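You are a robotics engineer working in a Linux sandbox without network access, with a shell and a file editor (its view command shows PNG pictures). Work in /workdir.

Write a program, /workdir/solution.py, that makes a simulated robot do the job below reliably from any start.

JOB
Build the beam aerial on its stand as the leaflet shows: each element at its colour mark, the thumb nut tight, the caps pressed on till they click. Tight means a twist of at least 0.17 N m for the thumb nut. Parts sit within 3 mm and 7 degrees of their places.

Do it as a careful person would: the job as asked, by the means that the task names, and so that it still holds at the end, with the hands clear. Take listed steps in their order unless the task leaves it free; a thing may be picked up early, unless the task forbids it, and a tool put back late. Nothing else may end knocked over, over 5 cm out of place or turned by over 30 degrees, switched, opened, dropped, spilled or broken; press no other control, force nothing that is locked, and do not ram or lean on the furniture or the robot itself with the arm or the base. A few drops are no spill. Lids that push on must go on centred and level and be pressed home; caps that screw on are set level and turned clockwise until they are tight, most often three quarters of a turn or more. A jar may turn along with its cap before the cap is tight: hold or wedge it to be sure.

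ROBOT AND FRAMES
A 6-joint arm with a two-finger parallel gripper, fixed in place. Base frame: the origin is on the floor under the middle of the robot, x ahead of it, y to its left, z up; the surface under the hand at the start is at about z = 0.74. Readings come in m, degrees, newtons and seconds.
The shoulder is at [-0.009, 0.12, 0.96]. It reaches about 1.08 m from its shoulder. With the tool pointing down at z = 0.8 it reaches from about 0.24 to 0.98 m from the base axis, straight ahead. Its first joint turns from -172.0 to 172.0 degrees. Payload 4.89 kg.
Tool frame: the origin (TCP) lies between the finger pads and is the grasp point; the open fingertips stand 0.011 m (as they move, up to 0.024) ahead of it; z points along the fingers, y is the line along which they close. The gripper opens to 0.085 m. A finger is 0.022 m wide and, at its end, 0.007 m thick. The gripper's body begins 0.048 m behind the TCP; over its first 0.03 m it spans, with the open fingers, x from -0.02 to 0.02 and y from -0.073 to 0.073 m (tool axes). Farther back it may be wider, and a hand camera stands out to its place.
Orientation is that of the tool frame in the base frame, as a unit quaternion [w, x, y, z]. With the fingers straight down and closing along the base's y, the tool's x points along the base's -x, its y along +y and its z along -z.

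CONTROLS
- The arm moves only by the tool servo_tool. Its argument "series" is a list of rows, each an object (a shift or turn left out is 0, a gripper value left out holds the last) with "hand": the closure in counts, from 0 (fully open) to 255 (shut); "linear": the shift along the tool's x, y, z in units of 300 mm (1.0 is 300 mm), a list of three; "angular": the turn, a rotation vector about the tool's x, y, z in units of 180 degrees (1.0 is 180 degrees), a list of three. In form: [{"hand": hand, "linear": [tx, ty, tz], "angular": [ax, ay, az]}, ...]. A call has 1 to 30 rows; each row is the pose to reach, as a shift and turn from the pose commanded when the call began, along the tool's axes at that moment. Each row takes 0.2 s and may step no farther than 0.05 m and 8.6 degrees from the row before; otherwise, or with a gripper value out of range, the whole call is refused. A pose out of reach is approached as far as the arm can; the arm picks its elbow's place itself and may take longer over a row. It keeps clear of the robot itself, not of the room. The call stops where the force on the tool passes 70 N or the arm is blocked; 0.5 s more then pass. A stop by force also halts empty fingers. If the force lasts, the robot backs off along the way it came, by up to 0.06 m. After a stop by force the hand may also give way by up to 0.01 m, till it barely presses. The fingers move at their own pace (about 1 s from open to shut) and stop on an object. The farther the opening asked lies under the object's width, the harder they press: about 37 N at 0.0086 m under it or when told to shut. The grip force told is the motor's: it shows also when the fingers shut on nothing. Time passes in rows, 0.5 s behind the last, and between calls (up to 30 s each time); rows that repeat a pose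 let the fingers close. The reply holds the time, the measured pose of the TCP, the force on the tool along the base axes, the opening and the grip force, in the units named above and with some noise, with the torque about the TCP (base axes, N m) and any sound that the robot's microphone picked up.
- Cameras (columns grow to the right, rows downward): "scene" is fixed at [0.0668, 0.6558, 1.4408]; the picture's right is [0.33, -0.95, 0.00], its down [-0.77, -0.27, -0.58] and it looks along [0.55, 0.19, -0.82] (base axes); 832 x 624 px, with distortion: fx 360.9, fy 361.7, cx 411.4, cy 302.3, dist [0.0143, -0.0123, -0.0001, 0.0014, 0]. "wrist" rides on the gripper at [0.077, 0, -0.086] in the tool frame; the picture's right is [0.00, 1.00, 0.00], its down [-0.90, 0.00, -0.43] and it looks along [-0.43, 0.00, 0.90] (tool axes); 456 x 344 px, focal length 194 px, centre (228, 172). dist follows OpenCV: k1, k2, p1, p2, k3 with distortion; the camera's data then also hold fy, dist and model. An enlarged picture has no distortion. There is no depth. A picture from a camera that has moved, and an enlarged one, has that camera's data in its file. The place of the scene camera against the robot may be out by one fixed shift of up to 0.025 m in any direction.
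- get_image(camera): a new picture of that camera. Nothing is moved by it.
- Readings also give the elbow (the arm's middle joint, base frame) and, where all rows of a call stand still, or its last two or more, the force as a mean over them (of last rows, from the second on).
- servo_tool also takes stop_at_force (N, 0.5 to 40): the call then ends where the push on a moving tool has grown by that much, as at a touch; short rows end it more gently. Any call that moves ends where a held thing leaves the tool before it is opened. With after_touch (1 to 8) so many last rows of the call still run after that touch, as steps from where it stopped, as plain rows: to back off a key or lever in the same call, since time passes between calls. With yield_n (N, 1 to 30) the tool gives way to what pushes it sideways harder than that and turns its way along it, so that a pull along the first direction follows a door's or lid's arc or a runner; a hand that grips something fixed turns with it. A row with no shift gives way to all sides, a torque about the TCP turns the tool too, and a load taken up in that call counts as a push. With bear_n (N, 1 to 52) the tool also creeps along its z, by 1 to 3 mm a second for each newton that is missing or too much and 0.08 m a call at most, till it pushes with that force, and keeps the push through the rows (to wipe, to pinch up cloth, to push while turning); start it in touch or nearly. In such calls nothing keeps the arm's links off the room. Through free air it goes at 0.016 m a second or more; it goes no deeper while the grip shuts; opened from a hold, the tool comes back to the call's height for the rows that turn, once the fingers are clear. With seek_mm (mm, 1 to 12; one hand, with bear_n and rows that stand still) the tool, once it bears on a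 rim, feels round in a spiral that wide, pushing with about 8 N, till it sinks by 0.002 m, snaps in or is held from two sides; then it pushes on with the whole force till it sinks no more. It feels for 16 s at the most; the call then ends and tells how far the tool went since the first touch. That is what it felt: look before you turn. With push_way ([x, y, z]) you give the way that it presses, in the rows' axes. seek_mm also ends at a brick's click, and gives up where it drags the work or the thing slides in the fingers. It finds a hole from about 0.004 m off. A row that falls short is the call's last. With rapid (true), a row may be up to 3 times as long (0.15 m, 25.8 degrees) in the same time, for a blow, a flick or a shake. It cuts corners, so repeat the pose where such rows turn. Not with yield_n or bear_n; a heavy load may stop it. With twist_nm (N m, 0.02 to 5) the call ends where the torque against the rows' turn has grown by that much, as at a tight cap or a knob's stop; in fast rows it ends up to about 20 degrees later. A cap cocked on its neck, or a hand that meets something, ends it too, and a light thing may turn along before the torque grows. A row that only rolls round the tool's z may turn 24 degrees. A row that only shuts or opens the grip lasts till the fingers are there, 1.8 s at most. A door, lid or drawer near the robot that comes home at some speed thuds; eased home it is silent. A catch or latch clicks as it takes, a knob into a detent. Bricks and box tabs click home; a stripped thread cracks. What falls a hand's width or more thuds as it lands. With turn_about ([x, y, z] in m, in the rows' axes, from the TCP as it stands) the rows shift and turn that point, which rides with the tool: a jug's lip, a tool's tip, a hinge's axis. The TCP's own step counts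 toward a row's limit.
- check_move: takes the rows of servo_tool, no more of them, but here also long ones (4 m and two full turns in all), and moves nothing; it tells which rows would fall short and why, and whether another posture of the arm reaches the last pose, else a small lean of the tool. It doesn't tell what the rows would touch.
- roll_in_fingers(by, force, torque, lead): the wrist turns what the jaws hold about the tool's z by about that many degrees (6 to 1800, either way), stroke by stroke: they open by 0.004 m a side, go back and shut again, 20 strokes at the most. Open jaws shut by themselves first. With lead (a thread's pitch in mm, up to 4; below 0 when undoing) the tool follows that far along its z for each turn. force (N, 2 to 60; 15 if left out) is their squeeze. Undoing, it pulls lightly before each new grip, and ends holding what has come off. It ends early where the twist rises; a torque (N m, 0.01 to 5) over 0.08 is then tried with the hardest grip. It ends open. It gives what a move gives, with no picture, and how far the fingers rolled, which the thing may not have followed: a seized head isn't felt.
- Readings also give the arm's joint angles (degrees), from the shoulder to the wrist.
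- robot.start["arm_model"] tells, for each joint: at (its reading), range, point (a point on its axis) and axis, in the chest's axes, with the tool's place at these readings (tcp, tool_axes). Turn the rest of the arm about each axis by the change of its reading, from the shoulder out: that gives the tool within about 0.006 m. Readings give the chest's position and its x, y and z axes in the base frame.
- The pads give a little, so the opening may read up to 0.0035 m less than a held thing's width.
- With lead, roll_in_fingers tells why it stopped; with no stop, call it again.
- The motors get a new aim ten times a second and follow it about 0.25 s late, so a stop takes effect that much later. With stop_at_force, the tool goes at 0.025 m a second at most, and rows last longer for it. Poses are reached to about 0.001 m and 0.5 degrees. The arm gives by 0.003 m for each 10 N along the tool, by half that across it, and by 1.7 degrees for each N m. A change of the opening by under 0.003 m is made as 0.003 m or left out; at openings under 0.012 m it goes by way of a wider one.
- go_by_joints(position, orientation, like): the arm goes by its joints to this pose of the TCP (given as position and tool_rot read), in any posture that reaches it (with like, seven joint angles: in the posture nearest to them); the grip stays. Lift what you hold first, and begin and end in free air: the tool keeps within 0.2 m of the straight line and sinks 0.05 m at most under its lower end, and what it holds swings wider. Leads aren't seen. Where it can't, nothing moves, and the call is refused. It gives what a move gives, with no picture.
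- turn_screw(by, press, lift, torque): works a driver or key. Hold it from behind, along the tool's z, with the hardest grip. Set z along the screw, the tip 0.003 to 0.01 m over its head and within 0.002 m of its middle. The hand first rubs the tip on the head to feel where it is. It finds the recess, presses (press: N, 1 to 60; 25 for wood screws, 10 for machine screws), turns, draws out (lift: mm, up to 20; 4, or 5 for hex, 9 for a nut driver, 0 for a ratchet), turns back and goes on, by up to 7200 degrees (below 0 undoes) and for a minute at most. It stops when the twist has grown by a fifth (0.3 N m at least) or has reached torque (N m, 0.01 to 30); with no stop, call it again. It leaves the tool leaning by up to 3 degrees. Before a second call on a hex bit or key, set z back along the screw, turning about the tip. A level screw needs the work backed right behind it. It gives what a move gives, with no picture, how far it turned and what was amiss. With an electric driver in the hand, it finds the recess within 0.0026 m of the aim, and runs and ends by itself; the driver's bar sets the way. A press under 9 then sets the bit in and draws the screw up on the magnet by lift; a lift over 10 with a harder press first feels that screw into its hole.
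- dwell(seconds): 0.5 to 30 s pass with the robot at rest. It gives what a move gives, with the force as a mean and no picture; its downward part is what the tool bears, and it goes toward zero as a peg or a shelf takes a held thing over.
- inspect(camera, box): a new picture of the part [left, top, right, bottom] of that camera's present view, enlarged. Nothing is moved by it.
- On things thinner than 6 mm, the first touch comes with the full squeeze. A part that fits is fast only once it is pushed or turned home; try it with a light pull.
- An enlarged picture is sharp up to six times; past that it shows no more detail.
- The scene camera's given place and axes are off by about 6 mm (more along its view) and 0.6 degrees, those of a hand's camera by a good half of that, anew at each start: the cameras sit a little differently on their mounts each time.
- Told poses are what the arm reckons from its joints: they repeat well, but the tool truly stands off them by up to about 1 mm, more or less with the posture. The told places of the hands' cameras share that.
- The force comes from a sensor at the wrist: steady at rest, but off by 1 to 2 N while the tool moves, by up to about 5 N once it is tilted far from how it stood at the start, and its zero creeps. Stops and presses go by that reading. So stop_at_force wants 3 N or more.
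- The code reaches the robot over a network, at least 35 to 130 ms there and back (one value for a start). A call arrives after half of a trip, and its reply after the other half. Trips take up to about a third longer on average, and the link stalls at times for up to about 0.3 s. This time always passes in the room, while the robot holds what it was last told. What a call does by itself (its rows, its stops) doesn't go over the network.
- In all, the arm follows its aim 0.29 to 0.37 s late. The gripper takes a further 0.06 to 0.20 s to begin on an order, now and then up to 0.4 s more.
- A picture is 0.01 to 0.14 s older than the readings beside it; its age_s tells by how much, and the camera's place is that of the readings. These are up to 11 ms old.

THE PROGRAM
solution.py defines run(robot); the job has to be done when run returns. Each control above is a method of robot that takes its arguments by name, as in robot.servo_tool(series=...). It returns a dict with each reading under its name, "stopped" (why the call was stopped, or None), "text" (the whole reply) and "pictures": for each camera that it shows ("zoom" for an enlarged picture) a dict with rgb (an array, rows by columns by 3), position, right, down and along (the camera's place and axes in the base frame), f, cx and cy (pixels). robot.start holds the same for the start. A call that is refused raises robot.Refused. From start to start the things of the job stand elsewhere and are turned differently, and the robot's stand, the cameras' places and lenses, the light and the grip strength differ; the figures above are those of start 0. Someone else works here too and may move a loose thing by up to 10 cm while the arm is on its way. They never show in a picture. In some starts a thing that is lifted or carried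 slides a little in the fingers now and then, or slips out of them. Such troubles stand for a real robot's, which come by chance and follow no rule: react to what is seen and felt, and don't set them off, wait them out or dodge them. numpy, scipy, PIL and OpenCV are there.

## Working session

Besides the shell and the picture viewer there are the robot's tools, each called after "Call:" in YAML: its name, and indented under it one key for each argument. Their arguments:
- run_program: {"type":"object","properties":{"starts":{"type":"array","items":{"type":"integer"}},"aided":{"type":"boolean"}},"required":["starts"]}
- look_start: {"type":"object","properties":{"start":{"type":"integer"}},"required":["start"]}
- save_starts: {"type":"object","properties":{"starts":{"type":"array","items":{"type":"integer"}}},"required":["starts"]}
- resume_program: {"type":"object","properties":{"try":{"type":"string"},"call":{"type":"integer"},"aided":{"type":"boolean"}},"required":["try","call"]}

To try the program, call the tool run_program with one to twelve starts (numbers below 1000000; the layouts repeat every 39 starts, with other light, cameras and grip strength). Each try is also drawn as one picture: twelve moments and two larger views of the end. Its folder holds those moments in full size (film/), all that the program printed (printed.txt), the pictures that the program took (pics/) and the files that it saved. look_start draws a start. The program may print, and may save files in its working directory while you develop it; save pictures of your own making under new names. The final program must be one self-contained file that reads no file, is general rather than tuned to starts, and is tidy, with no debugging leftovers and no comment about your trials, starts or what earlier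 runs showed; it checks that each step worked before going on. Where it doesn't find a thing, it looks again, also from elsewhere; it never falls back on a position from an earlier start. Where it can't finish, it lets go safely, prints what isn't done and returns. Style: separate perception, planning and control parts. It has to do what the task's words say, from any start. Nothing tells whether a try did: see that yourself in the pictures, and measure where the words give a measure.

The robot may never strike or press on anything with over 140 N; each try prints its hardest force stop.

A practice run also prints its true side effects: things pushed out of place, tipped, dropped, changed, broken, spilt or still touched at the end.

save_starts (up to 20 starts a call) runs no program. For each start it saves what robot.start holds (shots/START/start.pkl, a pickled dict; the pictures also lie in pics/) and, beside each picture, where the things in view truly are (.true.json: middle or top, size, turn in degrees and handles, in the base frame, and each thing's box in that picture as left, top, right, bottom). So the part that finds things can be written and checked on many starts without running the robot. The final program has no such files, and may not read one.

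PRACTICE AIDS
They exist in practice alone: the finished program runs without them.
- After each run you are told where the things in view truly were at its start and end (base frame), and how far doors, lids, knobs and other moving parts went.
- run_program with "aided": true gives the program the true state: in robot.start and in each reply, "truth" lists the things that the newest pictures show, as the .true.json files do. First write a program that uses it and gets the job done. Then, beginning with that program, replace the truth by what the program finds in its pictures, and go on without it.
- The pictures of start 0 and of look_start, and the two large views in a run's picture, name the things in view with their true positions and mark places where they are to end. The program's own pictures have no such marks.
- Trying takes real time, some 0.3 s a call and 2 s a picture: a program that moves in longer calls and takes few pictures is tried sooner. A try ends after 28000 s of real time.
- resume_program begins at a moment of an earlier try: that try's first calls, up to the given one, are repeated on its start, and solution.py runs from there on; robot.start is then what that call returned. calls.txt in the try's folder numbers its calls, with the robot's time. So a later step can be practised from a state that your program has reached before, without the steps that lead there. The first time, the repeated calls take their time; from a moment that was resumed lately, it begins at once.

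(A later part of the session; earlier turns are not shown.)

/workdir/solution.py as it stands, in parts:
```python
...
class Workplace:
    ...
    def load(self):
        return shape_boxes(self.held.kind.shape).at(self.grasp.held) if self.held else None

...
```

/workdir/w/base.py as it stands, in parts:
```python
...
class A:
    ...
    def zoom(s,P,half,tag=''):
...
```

Call:
run_program:
  starts: [1036,1037,1038,1039,1040,1041,1042,1043,1044,1045,1046,1047]

```text
start 1036: the program ran to its end; ended at 1006 s after 487 calls; force stops 0; side effects: none; picture: runs/038_start1036/film.png
truly, at the start (base frame, m): aerial boom middle [0.441, 0.652, 0.764], turned 37.0 degrees; element saddle middle [0.781, 0.307, 0.75], turned -119.0 degrees; red element middle [0.322, 0.817, 0.747], turned -54.0 degrees; element saddle middle [0.666, 0.511, 0.75], turned 83.0 degrees; gold element middle [0.173, 0.86, 0.747], turned -53.0 degrees; element saddle middle [0.607, 0.695, 0.75], turned -92.0 degrees; green element middle [0.398, 0.7, 0.747], turned -50.0 degrees; element saddle middle [0.467, 0.461, 0.75], turned -167.0 degrees; blue element middle [0.333, 0.905, 0.747], turned -53.0 degrees; element saddle middle [0.68, 0.406, 0.75], turned 101.0 degrees; purple element middle [0.424, 0.793, 0.747], turned -43.0 degrees; thumb nut middle [0.584, 0.441, 0.747], turned -142.0 degrees; keeper cap middle [0.771, 0.563, 0.748], turned 93.0 degrees; keeper cap middle [0.856, 0.514, 0.748], turned -67.0 degrees; keeper cap middle [0.749, 0.461, 0.748], turned 59.0 degrees; keeper cap middle [0.792, 0.38, 0.748], turned 90.0 degrees
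truly, at the end (base frame, m): aerial boom middle [0.557, 0.595, 0.828], turned -45.0 degrees; element saddle middle [0.657, 0.495, 0.826], turned 135.0 degrees; red element middle [0.456, 0.697, 0.835], turned -44.0 degrees; element saddle middle [0.596, 0.556, 0.826], turned 135.0 degrees; gold element middle [0.502, 0.651, 0.835], turned -45.0 degrees; element saddle middle [0.456, 0.697, 0.826], turned -45.0 degrees; green element middle [0.532, 0.62, 0.835], turned -45.0 degrees; element saddle middle [0.502, 0.65, 0.826], turned -45.0 degrees; blue element middle [0.596, 0.556, 0.835], turned -45.0 degrees; element saddle middle [0.533, 0.62, 0.826], turned -45.0 degrees; purple element middle [0.657, 0.494, 0.835], turned -45.0 degrees; thumb nut middle [0.562, 0.591, 0.831], turned -82.0 degrees; keeper cap middle [0.456, 0.697, 0.851], turned 92.0 degrees; keeper cap middle [0.532, 0.62, 0.851], turned -67.0 degrees; keeper cap middle [0.502, 0.65, 0.851], turned 58.0 degrees; keeper cap middle [0.596, 0.556, 0.851], turned 75.0 degrees
The aerial is built.

start 1037: the program ran to its end; ended at 1019 s after 476 calls; force stops 0; side effects: none; picture: runs/038_start1037/film.png
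truly, at the start (base frame, m): aerial boom middle [0.359, 0.45, 0.764], turned -47.0 degrees; element saddle middle [0.662, 0.176, 0.75], turned 54.0 degrees; red element middle [0.203, 0.833, 0.747], turned -49.0 degrees; element saddle middle [0.586, 0.577, 0.75], turned -41.0 degrees; gold element middle [0.064, 0.888, 0.747], turned -128.0 degrees; element saddle middle [0.536, 0.491, 0.75], turned -98.0 degrees; green element middle [0.311, 0.667, 0.747], turned -75.0 degrees; element saddle middle [0.58, 0.309, 0.75], turned 170.0 degrees; blue element middle [0.063, 0.739, 0.747], turned -161.0 degrees; element saddle middle [0.36, 0.533, 0.75], turned 58.0 degrees; purple element middle [0.299, 0.798, 0.747], turned -19.0 degrees; thumb nut middle [0.437, 0.491, 0.747], turned -43.0 degrees; keeper cap middle [0.548, 0.544, 0.748], turned 47.0 degrees; keeper cap middle [0.625, 0.461, 0.748], turned 63.0 degrees; keeper cap middle [0.855, 0.48, 0.748], turned -63.0 degrees; keeper cap middle [0.757, 0.266, 0.748], turned -179.0 degrees
truly, at the end (base frame, m): aerial boom middle [0.416, 0.595, 0.828], turned -45.0 degrees; element saddle middle [0.517, 0.495, 0.826], turned 135.0 degrees; red element middle [0.315, 0.698, 0.835], turned -45.0 degrees; element saddle middle [0.362, 0.651, 0.826], turned -45.0 degrees; gold element middle [0.361, 0.65, 0.835], turned 135.0 degrees; element saddle middle [0.391, 0.62, 0.826], turned -45.0 degrees; green element middle [0.392, 0.62, 0.835], turned -46.0 degrees; element saddle middle [0.455, 0.556, 0.826], turned 135.0 degrees; blue element middle [0.455, 0.557, 0.835], turned 135.0 degrees; element saddle middle [0.315, 0.697, 0.826], turned 135.0 degrees; purple element middle [0.517, 0.494, 0.835],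 turned -45.0 degrees; thumb nut middle [0.421, 0.59, 0.831], turned -77.0 degrees; keeper cap middle [0.361, 0.651, 0.851], turned 66.0 degrees; keeper cap middle [0.315, 0.697, 0.851], turned 77.0 degrees; keeper cap middle [0.455, 0.556, 0.851], turned -61.0 degrees; keeper cap middle [0.516, 0.495, 0.851], turned 165.0 degrees
The aerial is built.

start 1038: the program ran to its end; ended at 1210 s after 576 calls; force stops 0; side effects: none; picture: runs/038_start1038/film.png
truly, at the start (base frame, m): aerial boom middle [0.411, 0.412, 0.764], turned -41.0 degrees; element saddle middle [0.443, 0.696, 0.75], turned 0.0 degrees; red element middle [0.271, 0.805, 0.747], turned -44.0 degrees; element saddle middle [0.41, 0.316, 0.75], turned -25.0 degrees; gold element middle [0.192, 0.907, 0.747], turned -65.0 degrees; element saddle middle [0.589, 0.455, 0.75], turned 21.0 degrees; green element middle [0.359, 0.661, 0.747], turned 11.0 degrees; element saddle middle [0.569, 0.536, 0.75], turned 167.0 degrees; blue element middle [0.208, 0.805, 0.747], turned -34.0 degrees; element saddle middle [0.585, 0.268, 0.75], turned -162.0 degrees; purple element middle [0.202, 0.643, 0.747], turned 138.0 degrees; thumb nut middle [0.585, 0.378, 0.747], turned 80.0 degrees; keeper cap middle [0.689, 0.374, 0.748], turned 173.0 degrees; keeper cap middle [0.709, 0.49, 0.748], turned -28.0 degrees; keeper cap middle [0.771, 0.38, 0.748], turned 16.0 degrees; keeper cap middle [0.839, 0.456, 0.748], turned 55.0 degrees
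truly, at the end (base frame, m): aerial boom middle [0.451, 0.56, 0.828], turned -45.0 degrees; element saddle middle [0.35, 0.661, 0.826], turned -45.0 degrees; red element middle [0.35, 0.661, 0.835], turned -45.0 degrees; element saddle middle [0.396, 0.615, 0.826], turned -45.0 degrees; gold element middle [0.396, 0.615, 0.835], turned -45.0 degrees; element saddle middle [0.49, 0.521, 0.826], turned -45.0 degrees; green element middle [0.426, 0.585, 0.835], turned -44.0 degrees; element saddle middle [0.552, 0.46, 0.826], turned -45.0 degrees; blue element middle [0.49, 0.521, 0.835], turned -45.0 degrees; element saddle middle [0.426, 0.585, 0.826], turned -44.0 degrees; purple element middle [0.551, 0.46, 0.835], turned 135.0 degrees; thumb nut middle [0.456, 0.555, 0.831], turned 138.0 degrees; keeper cap middle [0.396, 0.615, 0.851], turned 158.0 degrees; keeper cap middle [0.35, 0.661, 0.851], turned -15.0 degrees; keeper cap middle [0.552, 0.46, 0.851], turned 33.0 degrees; keeper cap middle [0.49, 0.521, 0.851], turned -40.0 degrees
cap on pin 3: the part slipped out of the fingers; trying again
cap on pin 4: it has shifted in the fingers; trying again
cap on pin 4: the cap isn't where it was; trying again
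The aerial is built.

start 1039: the program ran to its end; ended at 1103 s after 531 calls; force stops 0; side effects: none; picture: runs/038_start1039/film.png
truly, at the start (base frame, m): aerial boom middle [0.49, 0.434, 0.764], turned 136.0 degrees; element saddle middle [0.906, 0.163, 0.75], turned -45.0 degrees; red element middle [0.317, 0.749, 0.747], turned -45.0 degrees; element saddle middle [0.595, 0.414, 0.75], turned -65.0 degrees; gold element middle [0.101, 0.809, 0.747], turned -62.0 degrees; element saddle middle [0.761, 0.335, 0.75], turned -159.0 degrees; green element middle [0.505, 0.65, 0.747], turned -72.0 degrees; element saddle middle [0.49, 0.351, 0.75], turned -164.0 degrees; blue element middle [0.341, 0.893, 0.747], turned 50.0 degrees; element saddle middle [0.744, 0.525, 0.75], turned -136.0 degrees; purple element middle [0.434, 0.807, 0.747], turned -46.0 degrees; thumb nut middle [0.751, 0.453, 0.747], turned -75.0 degrees; keeper cap middle [0.695, 0.38, 0.748], turned -21.0 degrees; keeper cap middle [0.914, 0.529, 0.748], turned -154.0 degrees; keeper cap middle [0.813, 0.248, 0.748], turned 41.0 degrees; keeper cap middle [0.957, 0.298, 0.748], turned 98.0 degrees
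truly, at the end (base frame, m): aerial boom middle [0.558, 0.525, 0.828], turned -45.0 degrees; element saddle middle [0.657, 0.424, 0.826], turned -45.0 degrees; red element middle [0.457, 0.626, 0.835], turned -45.0 degrees; element saddle middle [0.533, 0.55, 0.826], turned -45.0 degrees; gold element middle [0.503, 0.58, 0.835], turned -45.0 degrees; element saddle middle [0.597, 0.485, 0.826], turned 135.0 degrees; green element middle [0.533, 0.55, 0.835], turned -45.0 degrees; element saddle middle [0.503, 0.58, 0.826], turned 135.0 degrees; blue element middle [0.596, 0.485, 0.835], turned -45.0 degrees; element saddle middle [0.457, 0.626, 0.826], turned -45.0 degrees; purple element middle [0.658, 0.425, 0.835], turned -45.0 degrees; thumb nut middle [0.562, 0.52, 0.831], turned -127.0 degrees; keeper cap middle [0.503, 0.58, 0.851], turned 12.0 degrees; keeper cap middle [0.533, 0.55, 0.851], turned -118.0 degrees; keeper cap middle [0.596, 0.486, 0.851], turned 27.0 degrees; keeper cap middle [0.658, 0.424, 0.851], turned 99.0 degrees
The aerial is built.

start 1040: the program ran to its end; ended at 1042 s after 455 calls; force stops 0; side effects: none; picture: runs/038_start1040/film.png
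truly, at the start (base frame, m): aerial boom middle [0.318, 0.596, 0.764], turned 126.0 degrees; element saddle middle [0.86, 0.278, 0.75], turned -108.0 degrees; red element middle [0.35, 0.818, 0.747], turned -49.0 degrees; element saddle middle [0.489, 0.376, 0.75], turned 23.0 degrees; gold element middle [0.143, 0.859, 0.747], turned -77.0 degrees; element saddle middle [0.566, 0.31, 0.75], turned 41.0 degrees; green element middle [0.43, 0.731, 0.747], turned -64.0 degrees; element saddle middle [0.89, 0.489, 0.75], turned -176.0 degrees; blue element middle [0.237, 0.788, 0.747], turned -45.0 degrees; element saddle middle [0.722, 0.35, 0.75], turned -66.0 degrees; purple element middle [0.374, 0.779, 0.747], turned -48.0 degrees; thumb nut middle [0.604, 0.452, 0.747], turned 72.0 degrees; keeper cap middle [0.74, 0.427, 0.748], turned 165.0 degrees; keeper cap middle [0.828, 0.442, 0.748], turned -80.0 degrees; keeper cap middle [0.959, 0.541, 0.748], turned -22.0 degrees; keeper cap middle [0.885, 0.386, 0.748], turned -66.0 degrees
truly, at the end (base frame, m): aerial boom middle [0.557, 0.596, 0.828], turned -45.0 degrees; element saddle middle [0.658, 0.495, 0.826], turned -46.0 degrees; red element middle [0.456, 0.696, 0.835], turned -45.0 degrees; element saddle middle [0.456, 0.697, 0.826], turned 135.0 degrees; gold element middle [0.502, 0.651, 0.835], turned -45.0 degrees; element saddle middle [0.502, 0.651, 0.826], turned -45.0 degrees; green element middle [0.532, 0.62, 0.835], turned -45.0 degrees; element saddle middle [0.596, 0.557, 0.826], turned 135.0 degrees; blue element middle [0.596, 0.557, 0.835], turned -45.0 degrees; element saddle middle [0.533, 0.621, 0.826], turned -45.0 degrees; purple element middle [0.657, 0.495, 0.835],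 turned -46.0 degrees; thumb nut middle [0.562, 0.59, 0.831], turned 54.0 degrees; keeper cap middle [0.456, 0.697, 0.851], turned 166.0 degrees; keeper cap middle [0.502, 0.651, 0.851], turned -82.0 degrees; keeper cap middle [0.658, 0.495, 0.851], turned 87.0 degrees; keeper cap middle [0.596, 0.557, 0.851], turned -80.0 degrees
The aerial is built.

start 1041: the program ran to its end; ended at 1108 s after 527 calls; force stops 0; side effects: none; picture: runs/038_start1041/film.png
truly, at the start (base frame, m): aerial boom middle [0.411, 0.408, 0.764], turned 157.0 degrees; element saddle middle [0.591, 0.208, 0.75], turned -83.0 degrees; red element middle [0.294, 0.843, 0.747], turned -52.0 degrees; element saddle middle [0.898, 0.498, 0.75], turned -103.0 degrees; gold element middle [0.089, 0.896, 0.747], turned 39.0 degrees; element saddle middle [0.701, 0.484, 0.75], turned 151.0 degrees; green element middle [0.411, 0.692, 0.747], turned -82.0 degrees; element saddle middle [0.605, 0.471, 0.75], turned 113.0 degrees; blue element middle [0.177, 0.817, 0.747], turned -47.0 degrees; element saddle middle [0.783, 0.47, 0.75], turned 101.0 degrees; purple element middle [0.231, 0.664, 0.747], turned -14.0 degrees; thumb nut middle [0.588, 0.287, 0.747], turned 3.0 degrees; keeper cap middle [0.558, 0.447, 0.748], turned 37.0 degrees; keeper cap middle [0.747, 0.408, 0.748], turned -40.0 degrees; keeper cap middle [0.722, 0.299, 0.748], turned 151.0 degrees; keeper cap middle [0.679, 0.234, 0.748], turned -143.0 degrees
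truly, at the end (base frame, m): aerial boom middle [0.451, 0.56, 0.828], turned -45.0 degrees; element saddle middle [0.49, 0.521, 0.826], turned -45.0 degrees; red element middle [0.349, 0.661, 0.835], turned -44.0 degrees; element saddle middle [0.552, 0.46, 0.826], turned -45.0 degrees; gold element middle [0.396, 0.615, 0.835], turned -46.0 degrees; element saddle middle [0.396, 0.616, 0.826], turned 135.0 degrees; green element middle [0.427, 0.584, 0.835], turned -45.0 degrees; element saddle middle [0.349, 0.661, 0.826], turned 135.0 degrees; blue element middle [0.49, 0.521, 0.835], turned -46.0 degrees; element saddle middle [0.426, 0.584, 0.826], turned 135.0 degrees; purple element middle [0.552, 0.461, 0.835], turned -45.0 degrees; thumb nut middle [0.456, 0.555, 0.831], turned -123.0 degrees; keeper cap middle [0.552, 0.46, 0.851], turned 12.0 degrees; keeper cap middle [0.396, 0.615, 0.851], turned -48.0 degrees; keeper cap middle [0.426, 0.585, 0.851], turned 150.0 degrees; keeper cap middle [0.49, 0.521, 0.851], turned -142.0 degrees
The aerial is built.

start 1042: the program ran to its end; ended at 1172 s after 560 calls; force stops 0; side effects: none; picture: runs/038_start1042/film.png
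truly, at the start (base frame, m): aerial boom middle [0.438, 0.385, 0.764], turned 138.0 degrees; element saddle middle [0.465, 0.26, 0.75], turned 146.0 degrees; red element middle [0.366, 0.658, 0.747], turned -46.0 degrees; element saddle middle [0.477, 0.418, 0.75], turned 34.0 degrees; gold element middle [0.21, 0.847, 0.747], turned -93.0 degrees; element saddle middle [0.648, 0.129, 0.75], turned -120.0 degrees; green element middle [0.454, 0.647, 0.747], turned 150.0 degrees; element saddle middle [0.718, 0.397, 0.75], turned 160.0 degrees; blue element middle [0.342, 0.734, 0.747], turned -43.0 degrees; element saddle middle [0.663, 0.334, 0.75], turned -102.0 degrees; purple element middle [0.337, 0.678, 0.747], turned -45.0 degrees; thumb nut middle [0.572, 0.196, 0.747], turned -59.0 degrees; keeper cap middle [0.885, 0.412, 0.748], turned 66.0 degrees; keeper cap middle [0.84, 0.318, 0.748], turned -48.0 degrees; keeper cap middle [0.823, 0.354, 0.748], turned -82.0 degrees; keeper cap middle [0.93, 0.421, 0.748], turned -110.0 degrees
truly, at the end (base frame, m): aerial boom middle [0.522, 0.489, 0.828], turned -45.0 degrees; element saddle middle [0.498, 0.514, 0.826], turned 135.0 degrees; red element middle [0.421, 0.59, 0.835], turned -45.0 degrees; element saddle middle [0.623, 0.388, 0.826], turned -45.0 degrees; gold element middle [0.467, 0.545, 0.835], turned -45.0 degrees; element saddle middle [0.561, 0.45, 0.826], turned -45.0 degrees; green element middle [0.498, 0.514, 0.835], turned 136.0 degrees; element saddle middle [0.467, 0.545, 0.826], turned 135.0 degrees; blue element middle [0.562, 0.45, 0.835], turned -45.0 degrees; element saddle middle [0.421, 0.59, 0.826], turned -45.0 degrees; purple element middle [0.623, 0.388, 0.835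], turned -45.0 degrees; thumb nut middle [0.527, 0.484, 0.831], turned 165.0 degrees; keeper cap middle [0.497, 0.514, 0.851], turned 65.0 degrees; keeper cap middle [0.467, 0.544, 0.851], turned -47.0 degrees; keeper cap middle [0.421, 0.59, 0.851], turned -84.0 degrees; keeper cap middle [0.561, 0.45, 0.851], turned -118.0 degrees
boom: the red element isn't where it was; trying again
saddle on pin 1: the part slipped out of the fingers; trying again
saddle on pin 5: the part slipped out of the fingers; trying again
The aerial is built.

start 1043: the program ran to its end; ended at 1002 s after 465 calls; force stops 0; side effects: none; picture: runs/038_start1043/film.png
truly, at the start (base frame, m): aerial boom middle [0.54, 0.412, 0.764], turned -139.0 degrees; element saddle middle [0.366, 0.494, 0.75], turned -160.0 degrees; red element middle [0.244, 0.785, 0.747], turned -47.0 degrees; element saddle middle [0.635, 0.4, 0.75], turned -170.0 degrees; gold element middle [0.081, 0.845, 0.747], turned 156.0 degrees; element saddle middle [0.632, 0.209, 0.75], turned -166.0 degrees; green element middle [0.367, 0.697, 0.747], turned -17.0 degrees; element saddle middle [0.541, 0.601, 0.75], turned 171.0 degrees; blue element middle [0.193, 0.827, 0.747], turned -63.0 degrees; element saddle middle [0.632, 0.312, 0.75], turned 0.0 degrees; purple element middle [0.313, 0.768, 0.747], turned -49.0 degrees; thumb nut middle [0.49, 0.267, 0.747], turned 135.0 degrees; keeper cap middle [0.714, 0.479, 0.748], turned -13.0 degrees; keeper cap middle [0.789, 0.446, 0.748], turned -178.0 degrees; keeper cap middle [0.83, 0.429, 0.748], turned -88.0 degrees; keeper cap middle [0.697, 0.344, 0.748], turned -137.0 degrees
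truly, at the end (base frame, m): aerial boom middle [0.451, 0.56, 0.828], turned -45.0 degrees; element saddle middle [0.396, 0.614, 0.826], turned -45.0 degrees; red element middle [0.35, 0.661, 0.835], turned -45.0 degrees; element saddle middle [0.426, 0.585, 0.826], turned -45.0 degrees; gold element middle [0.396, 0.615, 0.835], turned 135.0 degrees; element saddle middle [0.551, 0.459, 0.826], turned 135.0 degrees; green element middle [0.426, 0.584, 0.835], turned -45.0 degrees; element saddle middle [0.35, 0.661, 0.826], turned 135.0 degrees; blue element middle [0.49, 0.52, 0.835], turned -45.0 degrees; element saddle middle [0.49, 0.52, 0.826], turned -45.0 degrees; purple element middle [0.551, 0.459, 0.835], turned -44.0 degrees; thumb nut middle [0.456, 0.555, 0.831], turned 141.0 degrees; keeper cap middle [0.35, 0.661, 0.851], turned 3.0 degrees; keeper cap middle [0.49, 0.521, 0.851], turned -179.0 degrees; keeper cap middle [0.552, 0.459, 0.851], turned -104.0 degrees; keeper cap middle [0.426, 0.584, 0.851], turned -137.0 degrees
thumb nut: the thumb nut isn't where it was; trying again
The aerial is built.

start 1044: the program ran to its end; ended at 1095 s after 504 calls; force stops 0; side effects: none; picture: runs/038_start1044/film.png
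truly, at the start (base frame, m): aerial boom middle [0.464, 0.377, 0.764], turned -41.0 degrees; element saddle middle [0.459, 0.498, 0.75], turned 106.0 degrees; red element middle [0.255, 0.715, 0.747], turned -44.0 degrees; element saddle middle [0.651, 0.379, 0.75], turned 60.0 degrees; gold element middle [0.156, 0.867, 0.747], turned 86.0 degrees; element saddle middle [0.695, 0.188, 0.75], turned 19.0 degrees; green element middle [0.369, 0.643, 0.747], turned -163.0 degrees; element saddle middle [0.629, 0.494, 0.75], turned -12.0 degrees; blue element middle [0.252, 0.807, 0.747], turned -37.0 degrees; element saddle middle [0.593, 0.444, 0.75], turned 52.0 degrees; purple element middle [0.459, 0.778, 0.747], turned -12.0 degrees; thumb nut middle [0.701, 0.33, 0.747], turned -51.0 degrees; keeper cap middle [0.66, 0.555, 0.748], turned 24.0 degrees; keeper cap middle [0.687, 0.285, 0.748], turned 122.0 degrees; keeper cap middle [0.76, 0.39, 0.748], turned -169.0 degrees; keeper cap middle [0.933, 0.294, 0.748], turned 130.0 degrees
truly, at the end (base frame, m): aerial boom middle [0.522, 0.56, 0.828], turned -45.0 degrees; element saddle middle [0.421, 0.661, 0.826], turned 135.0 degrees; red element middle [0.421, 0.661, 0.835], turned -45.0 degrees; element saddle middle [0.466, 0.615, 0.826], turned 135.0 degrees; gold element middle [0.466, 0.616, 0.835], turned 135.0 degrees; element saddle middle [0.497, 0.585, 0.826], turned -45.0 degrees; green element middle [0.497, 0.585, 0.835], turned 135.0 degrees; element saddle middle [0.623, 0.46, 0.826], turned -45.0 degrees; blue element middle [0.561, 0.521, 0.835], turned -46.0 degrees; element saddle middle [0.561, 0.521, 0.826], turned -45.0 degrees; purple element middle [0.622, 0.459, 0.835],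 turned -45.0 degrees; thumb nut middle [0.527, 0.555, 0.831], turned -51.0 degrees; keeper cap middle [0.421, 0.661, 0.851], turned 115.0 degrees; keeper cap middle [0.497, 0.585, 0.851], turned 123.0 degrees; keeper cap middle [0.467, 0.615, 0.851], turned -169.0 degrees; keeper cap middle [0.622, 0.46, 0.851], turned 128.0 degrees
boom: the part slipped out of the fingers; trying again
thumb nut: the thumb nut isn't where it was; trying again
The aerial is built.

start 1045: the program ran to its end; ended at 1138 s after 531 calls; force stops 0; side effects: none; picture: runs/038_start1045/film.png
truly, at the start (base frame, m): aerial boom middle [0.379, 0.505, 0.764], turned -38.0 degrees; element saddle middle [0.455, 0.528, 0.75], turned 162.0 degrees; red element middle [0.168, 0.677, 0.747], turned -149.0 degrees; element saddle middle [0.817, 0.427, 0.75], turned 9.0 degrees; gold element middle [0.238, 0.989, 0.747], turned -46.0 degrees; element saddle middle [0.538, 0.605, 0.75], turned -12.0 degrees; green element middle [0.373, 0.783, 0.747], turned -144.0 degrees; element saddle middle [0.378, 0.415, 0.75], turned 139.0 degrees; blue element middle [0.18, 0.857, 0.747], turned -41.0 degrees; element saddle middle [0.595, 0.276, 0.75], turned 55.0 degrees; purple element middle [0.33, 0.909, 0.747], turned -45.0 degrees; thumb nut middle [0.621, 0.336, 0.747], turned -47.0 degrees; keeper cap middle [0.596, 0.589, 0.748], turned -132.0 degrees; keeper cap middle [0.644, 0.507, 0.748], turned -65.0 degrees; keeper cap middle [0.744, 0.398, 0.748], turned 115.0 degrees; keeper cap middle [0.889, 0.385, 0.748], turned 3.0 degrees
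truly, at the end (base frame, m): aerial boom middle [0.451, 0.631, 0.828], turned -45.0 degrees; element saddle middle [0.35, 0.732, 0.826], turned 134.0 degrees; red element middle [0.35, 0.732, 0.835], turned 134.0 degrees; element saddle middle [0.552, 0.531, 0.826], turned -44.0 degrees; gold element middle [0.396, 0.687, 0.835], turned -45.0 degrees; element saddle middle [0.396, 0.686, 0.826], turned -45.0 degrees; green element middle [0.427, 0.656, 0.835], turned 135.0 degrees; element saddle middle [0.426, 0.656, 0.826], turned -45.0 degrees; blue element middle [0.49, 0.592, 0.835], turned -45.0 degrees; element saddle middle [0.49, 0.592, 0.826], turned 135.0 degrees; purple element middle [0.552, 0.531, 0.835], turned -44.0 degrees; thumb nut middle [0.456, 0.626, 0.831], turned 12.0 degrees; keeper cap middle [0.396, 0.686, 0.851], turned -175.0 degrees; keeper cap middle [0.35, 0.732, 0.851], turned -49.0 degrees; keeper cap middle [0.49, 0.592, 0.851], turned 115.0 degrees; keeper cap middle [0.552, 0.531, 0.851], turned -14.0 degrees
boom: the saddle isn't where it was; trying again
The aerial is built.

start 1046: the program ran to its end; ended at 1044 s after 490 calls; force stops 0; side effects: none; picture: runs/038_start1046/film.png
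truly, at the start (base frame, m): aerial boom middle [0.229, 0.502, 0.764], turned 127.0 degrees; element saddle middle [0.447, 0.648, 0.75], turned 45.0 degrees; red element middle [0.158, 0.765, 0.747], turned -47.0 degrees; element saddle middle [0.475, 0.539, 0.75], turned -146.0 degrees; gold element middle [0.083, 0.882, 0.747], turned 146.0 degrees; element saddle middle [0.413, 0.424, 0.75], turned -39.0 degrees; green element middle [0.295, 0.68, 0.747], turned -170.0 degrees; element saddle middle [0.519, 0.409, 0.75], turned -161.0 degrees; blue element middle [0.131, 0.811, 0.747], turned -32.0 degrees; element saddle middle [0.692, 0.551, 0.75], turned -50.0 degrees; purple element middle [0.208, 0.739, 0.747], turned -56.0 degrees; thumb nut middle [0.434, 0.48, 0.747], turned -88.0 degrees; keeper cap middle [0.588, 0.302, 0.748], turned 66.0 degrees; keeper cap middle [0.598, 0.446, 0.748], turned 56.0 degrees; keeper cap middle [0.782, 0.481, 0.748], turned 133.0 degrees; keeper cap middle [0.736, 0.447, 0.748], turned -39.0 degrees
truly, at the end (base frame, m): aerial boom middle [0.38, 0.56, 0.828], turned -45.0 degrees; element saddle middle [0.279, 0.661, 0.826], turned 135.0 degrees; red element middle [0.279, 0.66, 0.835], turned -45.0 degrees; element saddle middle [0.481, 0.46, 0.826], turned 136.0 degrees; gold element middle [0.325, 0.615, 0.835], turned 136.0 degrees; element saddle middle [0.325, 0.615, 0.826], turned -44.0 degrees; green element middle [0.356, 0.584, 0.835], turned 135.0 degrees; element saddle middle [0.42, 0.521, 0.826], turned 135.0 degrees; blue element middle [0.42, 0.521, 0.835], turned -45.0 degrees; element saddle middle [0.355, 0.584, 0.826], turned -45.0 degrees; purple element middle [0.481, 0.46, 0.835],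 turned -45.0 degrees; thumb nut middle [0.385, 0.555, 0.831], turned 1.0 degrees; keeper cap middle [0.325, 0.615, 0.851], turned 65.0 degrees; keeper cap middle [0.279, 0.661, 0.851], turned 68.0 degrees; keeper cap middle [0.481, 0.46, 0.851], turned 118.0 degrees; keeper cap middle [0.356, 0.585, 0.851], turned -52.0 degrees
The aerial is built.

start 1047: the program ran to its end; ended at 1029 s after 486 calls; force stops 0; side effects: none; picture: runs/038_start1047/film.png
truly, at the start (base frame, m): aerial boom middle [0.328, 0.385, 0.764], turned -46.0 degrees; element saddle middle [0.674, 0.445, 0.75], turned -93.0 degrees; red element middle [0.203, 0.761, 0.747], turned -47.0 degrees; element saddle middle [0.32, 0.507, 0.75], turned 78.0 degrees; gold element middle [0.098, 0.881, 0.747], turned 10.0 degrees; element saddle middle [0.78, 0.371, 0.75], turned 150.0 degrees; green element middle [0.309, 0.618, 0.747], turned -34.0 degrees; element saddle middle [0.616, 0.237, 0.75], turned -89.0 degrees; blue element middle [0.074, 0.708, 0.747], turned -37.0 degrees; element saddle middle [0.571, 0.442, 0.75], turned -36.0 degrees; purple element middle [0.247, 0.682, 0.747], turned -58.0 degrees; thumb nut middle [0.599, 0.378, 0.747], turned -105.0 degrees; keeper cap middle [0.545, 0.316, 0.748], turned 129.0 degrees; keeper cap middle [0.746, 0.483, 0.748], turned -119.0 degrees; keeper cap middle [0.802, 0.457, 0.748], turned -135.0 degrees; keeper cap middle [0.856, 0.248, 0.748], turned 47.0 degrees
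truly, at the end (base frame, m): aerial boom middle [0.416, 0.524, 0.828], turned -45.0 degrees; element saddle middle [0.36, 0.579, 0.826], turned -45.0 degrees; red element middle [0.314, 0.625, 0.835], turned -45.0 degrees; element saddle middle [0.314, 0.625, 0.826], turned 135.0 degrees; gold element middle [0.36, 0.579, 0.835], turned -45.0 degrees; element saddle middle [0.517, 0.424, 0.826], turned 136.0 degrees; green element middle [0.392, 0.549, 0.835], turned -45.0 degrees; element saddle middle [0.456, 0.485, 0.826], turned -45.0 degrees; blue element middle [0.455, 0.485, 0.835], turned -45.0 degrees; element saddle middle [0.391, 0.549, 0.826], turned -45.0 degrees; purple element middle [0.516, 0.424, 0.835], turned -44.0 degrees; thumb nut middle [0.421, 0.52, 0.831], turned -48.0 degrees; keeper cap middle [0.315, 0.625, 0.851], turned 147.0 degrees; keeper cap middle [0.391, 0.549, 0.851], turned -133.0 degrees; keeper cap middle [0.455, 0.486, 0.851], turned -134.0 degrees; keeper cap middle [0.517, 0.424, 0.851], turned 32.0 degrees
boom: the fingers didn't get round the purple element; trying again
The aerial is built.
```

Call:
run_program:
  starts: [1048,1049,1050]

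```text
start 1048: the program ran to its end; ended at 1051 s after 505 calls; force stops 0; side effects: none; picture: runs/039_start1048/film.png
truly, at the start (base frame, m): aerial boom middle [0.327, 0.496, 0.764], turned -43.0 degrees; element saddle middle [0.439, 0.47, 0.75], turned -22.0 degrees; red element middle [0.371, 0.782, 0.747], turned -56.0 degrees; element saddle middle [0.569, 0.501, 0.75], turned -80.0 degrees; gold element middle [0.24, 0.98, 0.747], turned 153.0 degrees; element saddle middle [0.892, 0.465, 0.75], turned -26.0 degrees; green element middle [0.312, 0.61, 0.747], turned 54.0 degrees; element saddle middle [0.57, 0.646, 0.75], turned -35.0 degrees; blue element middle [0.302, 0.916, 0.747], turned -46.0 degrees; element saddle middle [0.674, 0.612, 0.75], turned -16.0 degrees; purple element middle [0.227, 0.759, 0.747], turned -26.0 degrees; thumb nut middle [0.546, 0.334, 0.747], turned -122.0 degrees; keeper cap middle [0.638, 0.525, 0.748], turned -176.0 degrees; keeper cap middle [0.821, 0.487, 0.748], turned 95.0 degrees; keeper cap middle [0.711, 0.496, 0.748], turned 153.0 degrees; keeper cap middle [0.769, 0.496, 0.748], turned 22.0 degrees
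truly, at the end (base frame, m): aerial boom middle [0.487, 0.596, 0.828], turned -45.0 degrees; element saddle middle [0.432, 0.651, 0.826], turned -46.0 degrees; red element middle [0.386, 0.697, 0.835], turned -46.0 degrees; element saddle middle [0.525, 0.557, 0.826], turned 135.0 degrees; gold element middle [0.431, 0.651, 0.835], turned 134.0 degrees; element saddle middle [0.586, 0.495, 0.826], turned -45.0 degrees; green element middle [0.461, 0.621, 0.835], turned -45.0 degrees; element saddle middle [0.386, 0.697, 0.826], turned 134.0 degrees; blue element middle [0.525, 0.557, 0.835], turned -45.0 degrees; element saddle middle [0.462, 0.621, 0.826], turned 135.0 degrees; purple element middle [0.587, 0.496, 0.835], turned -45.0 degrees; thumb nut middle [0.491, 0.591, 0.831], turned 113.0 degrees; keeper cap middle [0.525, 0.557, 0.851], turned 157.0 degrees; keeper cap middle [0.587, 0.495, 0.851], turned 77.0 degrees; keeper cap middle [0.386, 0.697, 0.851], turned 167.0 degrees; keeper cap middle [0.462, 0.621, 0.851], turned 21.0 degrees
The aerial is built.

start 1049: the program ran to its end; ended at 1374 s after 648 calls; force stops 0; side effects: none; picture: runs/039_start1049/film.png
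truly, at the start (base frame, m): aerial boom middle [0.225, 0.631, 0.764], turned -42.0 degrees; element saddle middle [0.502, 0.541, 0.75], turned 5.0 degrees; red element middle [0.224, 0.895, 0.747], turned -38.0 degrees; element saddle middle [0.592, 0.414, 0.75], turned 62.0 degrees; gold element middle [0.036, 0.829, 0.747], turned -114.0 degrees; element saddle middle [0.77, 0.439, 0.75], turned -115.0 degrees; green element middle [0.327, 0.77, 0.747], turned -35.0 degrees; element saddle middle [0.505, 0.335, 0.75], turned 161.0 degrees; blue element middle [0.161, 0.976, 0.747], turned -21.0 degrees; element saddle middle [0.867, 0.379, 0.75], turned 149.0 degrees; purple element middle [0.267, 0.827, 0.747], turned 113.0 degrees; thumb nut middle [0.401, 0.535, 0.747], turned 137.0 degrees; keeper cap middle [0.645, 0.501, 0.748], turned -40.0 degrees; keeper cap middle [0.728, 0.585, 0.748], turned -12.0 degrees; keeper cap middle [0.679, 0.56, 0.748], turned -50.0 degrees; keeper cap middle [0.858, 0.606, 0.748], turned -20.0 degrees
truly, at the end (base frame, m): aerial boom middle [0.416, 0.666, 0.828], turned -45.0 degrees; element saddle middle [0.315, 0.768, 0.826], turned 135.0 degrees; red element middle [0.314, 0.768, 0.835], turned -45.0 degrees; element saddle middle [0.36, 0.722, 0.826], turned 135.0 degrees; gold element middle [0.36, 0.722, 0.835], turned 135.0 degrees; element saddle middle [0.454, 0.627, 0.826], turned -45.0 degrees; green element middle [0.391, 0.691, 0.835], turned -46.0 degrees; element saddle middle [0.391, 0.691, 0.826], turned -45.0 degrees; blue element middle [0.454, 0.627, 0.835], turned -45.0 degrees; element saddle middle [0.516, 0.566, 0.826], turned -45.0 degrees; purple element middle [0.515, 0.566, 0.835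], turned 135.0 degrees; thumb nut middle [0.421, 0.661, 0.831], turned 8.0 degrees; keeper cap middle [0.361, 0.722, 0.851], turned -36.0 degrees; keeper cap middle [0.454, 0.627, 0.851], turned -28.0 degrees; keeper cap middle [0.391, 0.691, 0.851], turned -49.0 degrees; keeper cap middle [0.516, 0.566, 0.851], turned -7.0 degrees
saddle on pin 3: the part slipped out of the fingers; trying again
saddle on pin 5: the part slipped out of the fingers; trying again
gold element on pin 2: the part slipped out of the fingers; trying again
blue element on pin 4: the part slipped out of the fingers; trying again
The aerial is built.

start 1050: the program ran to its end; ended at 1058 s after 502 calls; force stops 0; side effects: none; picture: runs/039_start1050/film.png
truly, at the start (base frame, m): aerial boom middle [0.292, 0.39, 0.764], turned -50.0 degrees; element saddle middle [0.68, 0.226, 0.75], turned -145.0 degrees; red element middle [0.109, 0.809, 0.747], turned -43.0 degrees; element saddle middle [0.579, 0.124, 0.75], turned -139.0 degrees; gold element middle [-0.077, 0.871, 0.747], turned 15.0 degrees; element saddle middle [0.524, 0.35, 0.75], turned 14.0 degrees; green element middle [0.171, 0.615, 0.747], turned -39.0 degrees; element saddle middle [0.456, 0.548, 0.75], turned 63.0 degrees; blue element middle [0.104, 0.913, 0.747], turned -59.0 degrees; element saddle middle [0.347, 0.481, 0.75], turned -31.0 degrees; purple element middle [0.151, 0.764, 0.747], turned -37.0 degrees; thumb nut middle [0.444, 0.619, 0.747], turned 142.0 degrees; keeper cap middle [0.632, 0.616, 0.748], turned -90.0 degrees; keeper cap middle [0.678, 0.48, 0.748], turned -83.0 degrees; keeper cap middle [0.539, 0.435, 0.748], turned -45.0 degrees; keeper cap middle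 [0.684, 0.424, 0.748], turned 134.0 degrees
truly, at the end (base frame, m): aerial boom middle [0.345, 0.596, 0.828], turned -45.0 degrees; element saddle middle [0.384, 0.557, 0.826], turned -45.0 degrees; red element middle [0.244, 0.697, 0.835], turned -45.0 degrees; element saddle middle [0.445, 0.496, 0.826], turned 134.0 degrees; gold element middle [0.29, 0.651, 0.835], turned -45.0 degrees; element saddle middle [0.29, 0.651, 0.826], turned 135.0 degrees; green element middle [0.321, 0.621, 0.835], turned -45.0 degrees; element saddle middle [0.32, 0.621, 0.826], turned 135.0 degrees; blue element middle [0.384, 0.556, 0.835], turned -45.0 degrees; element saddle middle [0.244, 0.697, 0.826], turned -45.0 degrees; purple element middle [0.445, 0.495, 0.835], turned -46.0 degrees; thumb nut middle [0.35, 0.591, 0.831], turned 82.0 degrees; keeper cap middle [0.29, 0.651, 0.851], turned -30.0 degrees; keeper cap middle [0.32, 0.62, 0.851], turned -78.0 degrees; keeper cap middle [0.244, 0.697, 0.851], turned -30.0 degrees; keeper cap middle [0.384, 0.557, 0.851], turned 120.0 degrees
cap on pin 2: the part slipped out of the fingers; trying again
The aerial is built.
```

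```bash
cd /workdir; cat > w/caps.py <<'E'
import glob,json,cv2,numpy as np
rows=[]
for d in sorted(glob.glob('/workdir/runs/03[6-9]_start*')):
    zs=sorted(glob.glob(d+'/pics/*zoom.png'))
    P=[]
    for z in zs:
        j=json.load(open(z[:-3]+'json')); P.append(np.array(j.get('position') or j['camera']['position']))
    pick=[i for i in range(2,len(zs)) if np.linalg.norm(P[i-1]-P[i-2])<0.001 and 0.002<np.linalg.norm(P[i]-P[i-1])<0.04][-5:]
    im=np.hstack([cv2.resize(cv2.imread(zs[i]),(116,87),interpolation=cv2.INTER_AREA) for i in pick]+[np.zeros((87,8,3),np.uint8)])
    cv2.putText(im,d[-4:],(2,12),0,0.42,(0,255,255),1); rows.append(im)
cv2.imwrite('/workdir/w/v.png',np.vstack([np.hstack(rows[i:i+3]) for i in range(0,39,3)]))
E
python w/caps.py
echo slips $(cat runs/03[6-9]_start*/printed.txt | grep -c "slipped out") in $(grep -l "slipped out" runs/03[6-9]_start*/printed.txt | wc -l) tries
for k in "shifted in" "isn't where" "didn't get round" "is built" "Not done"; do echo "$k: $(cat runs/03[6-9]_start*/printed.txt | grep -c "$k")"; done
cmp solution.py runs/039_start1050/solution.py && cmp solution.py runs/036_start1012/solution.py && echo same file
```

```text
slips 18 in 9 tries
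shifted in: 2
isn't where: 8
didn't get round: 4
is built: 39
Not done: 0
same file
```

View /workdir/w/v.png

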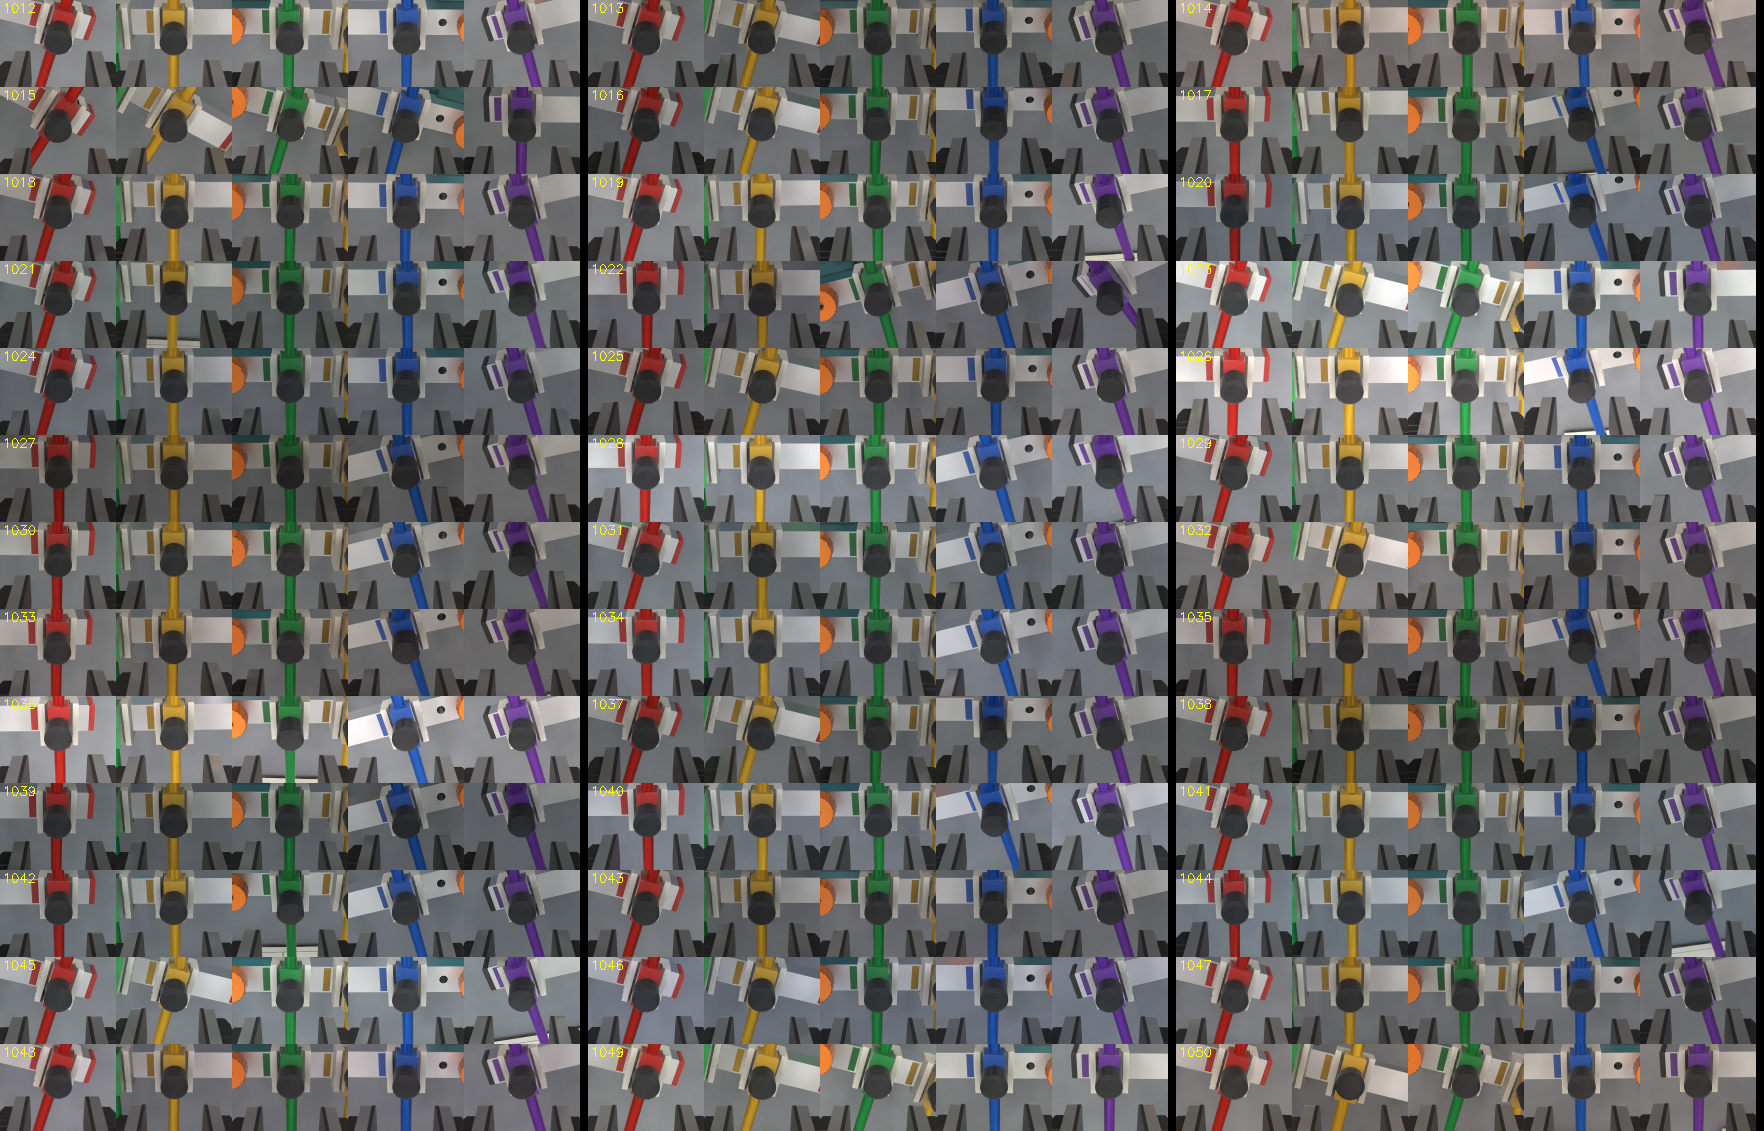

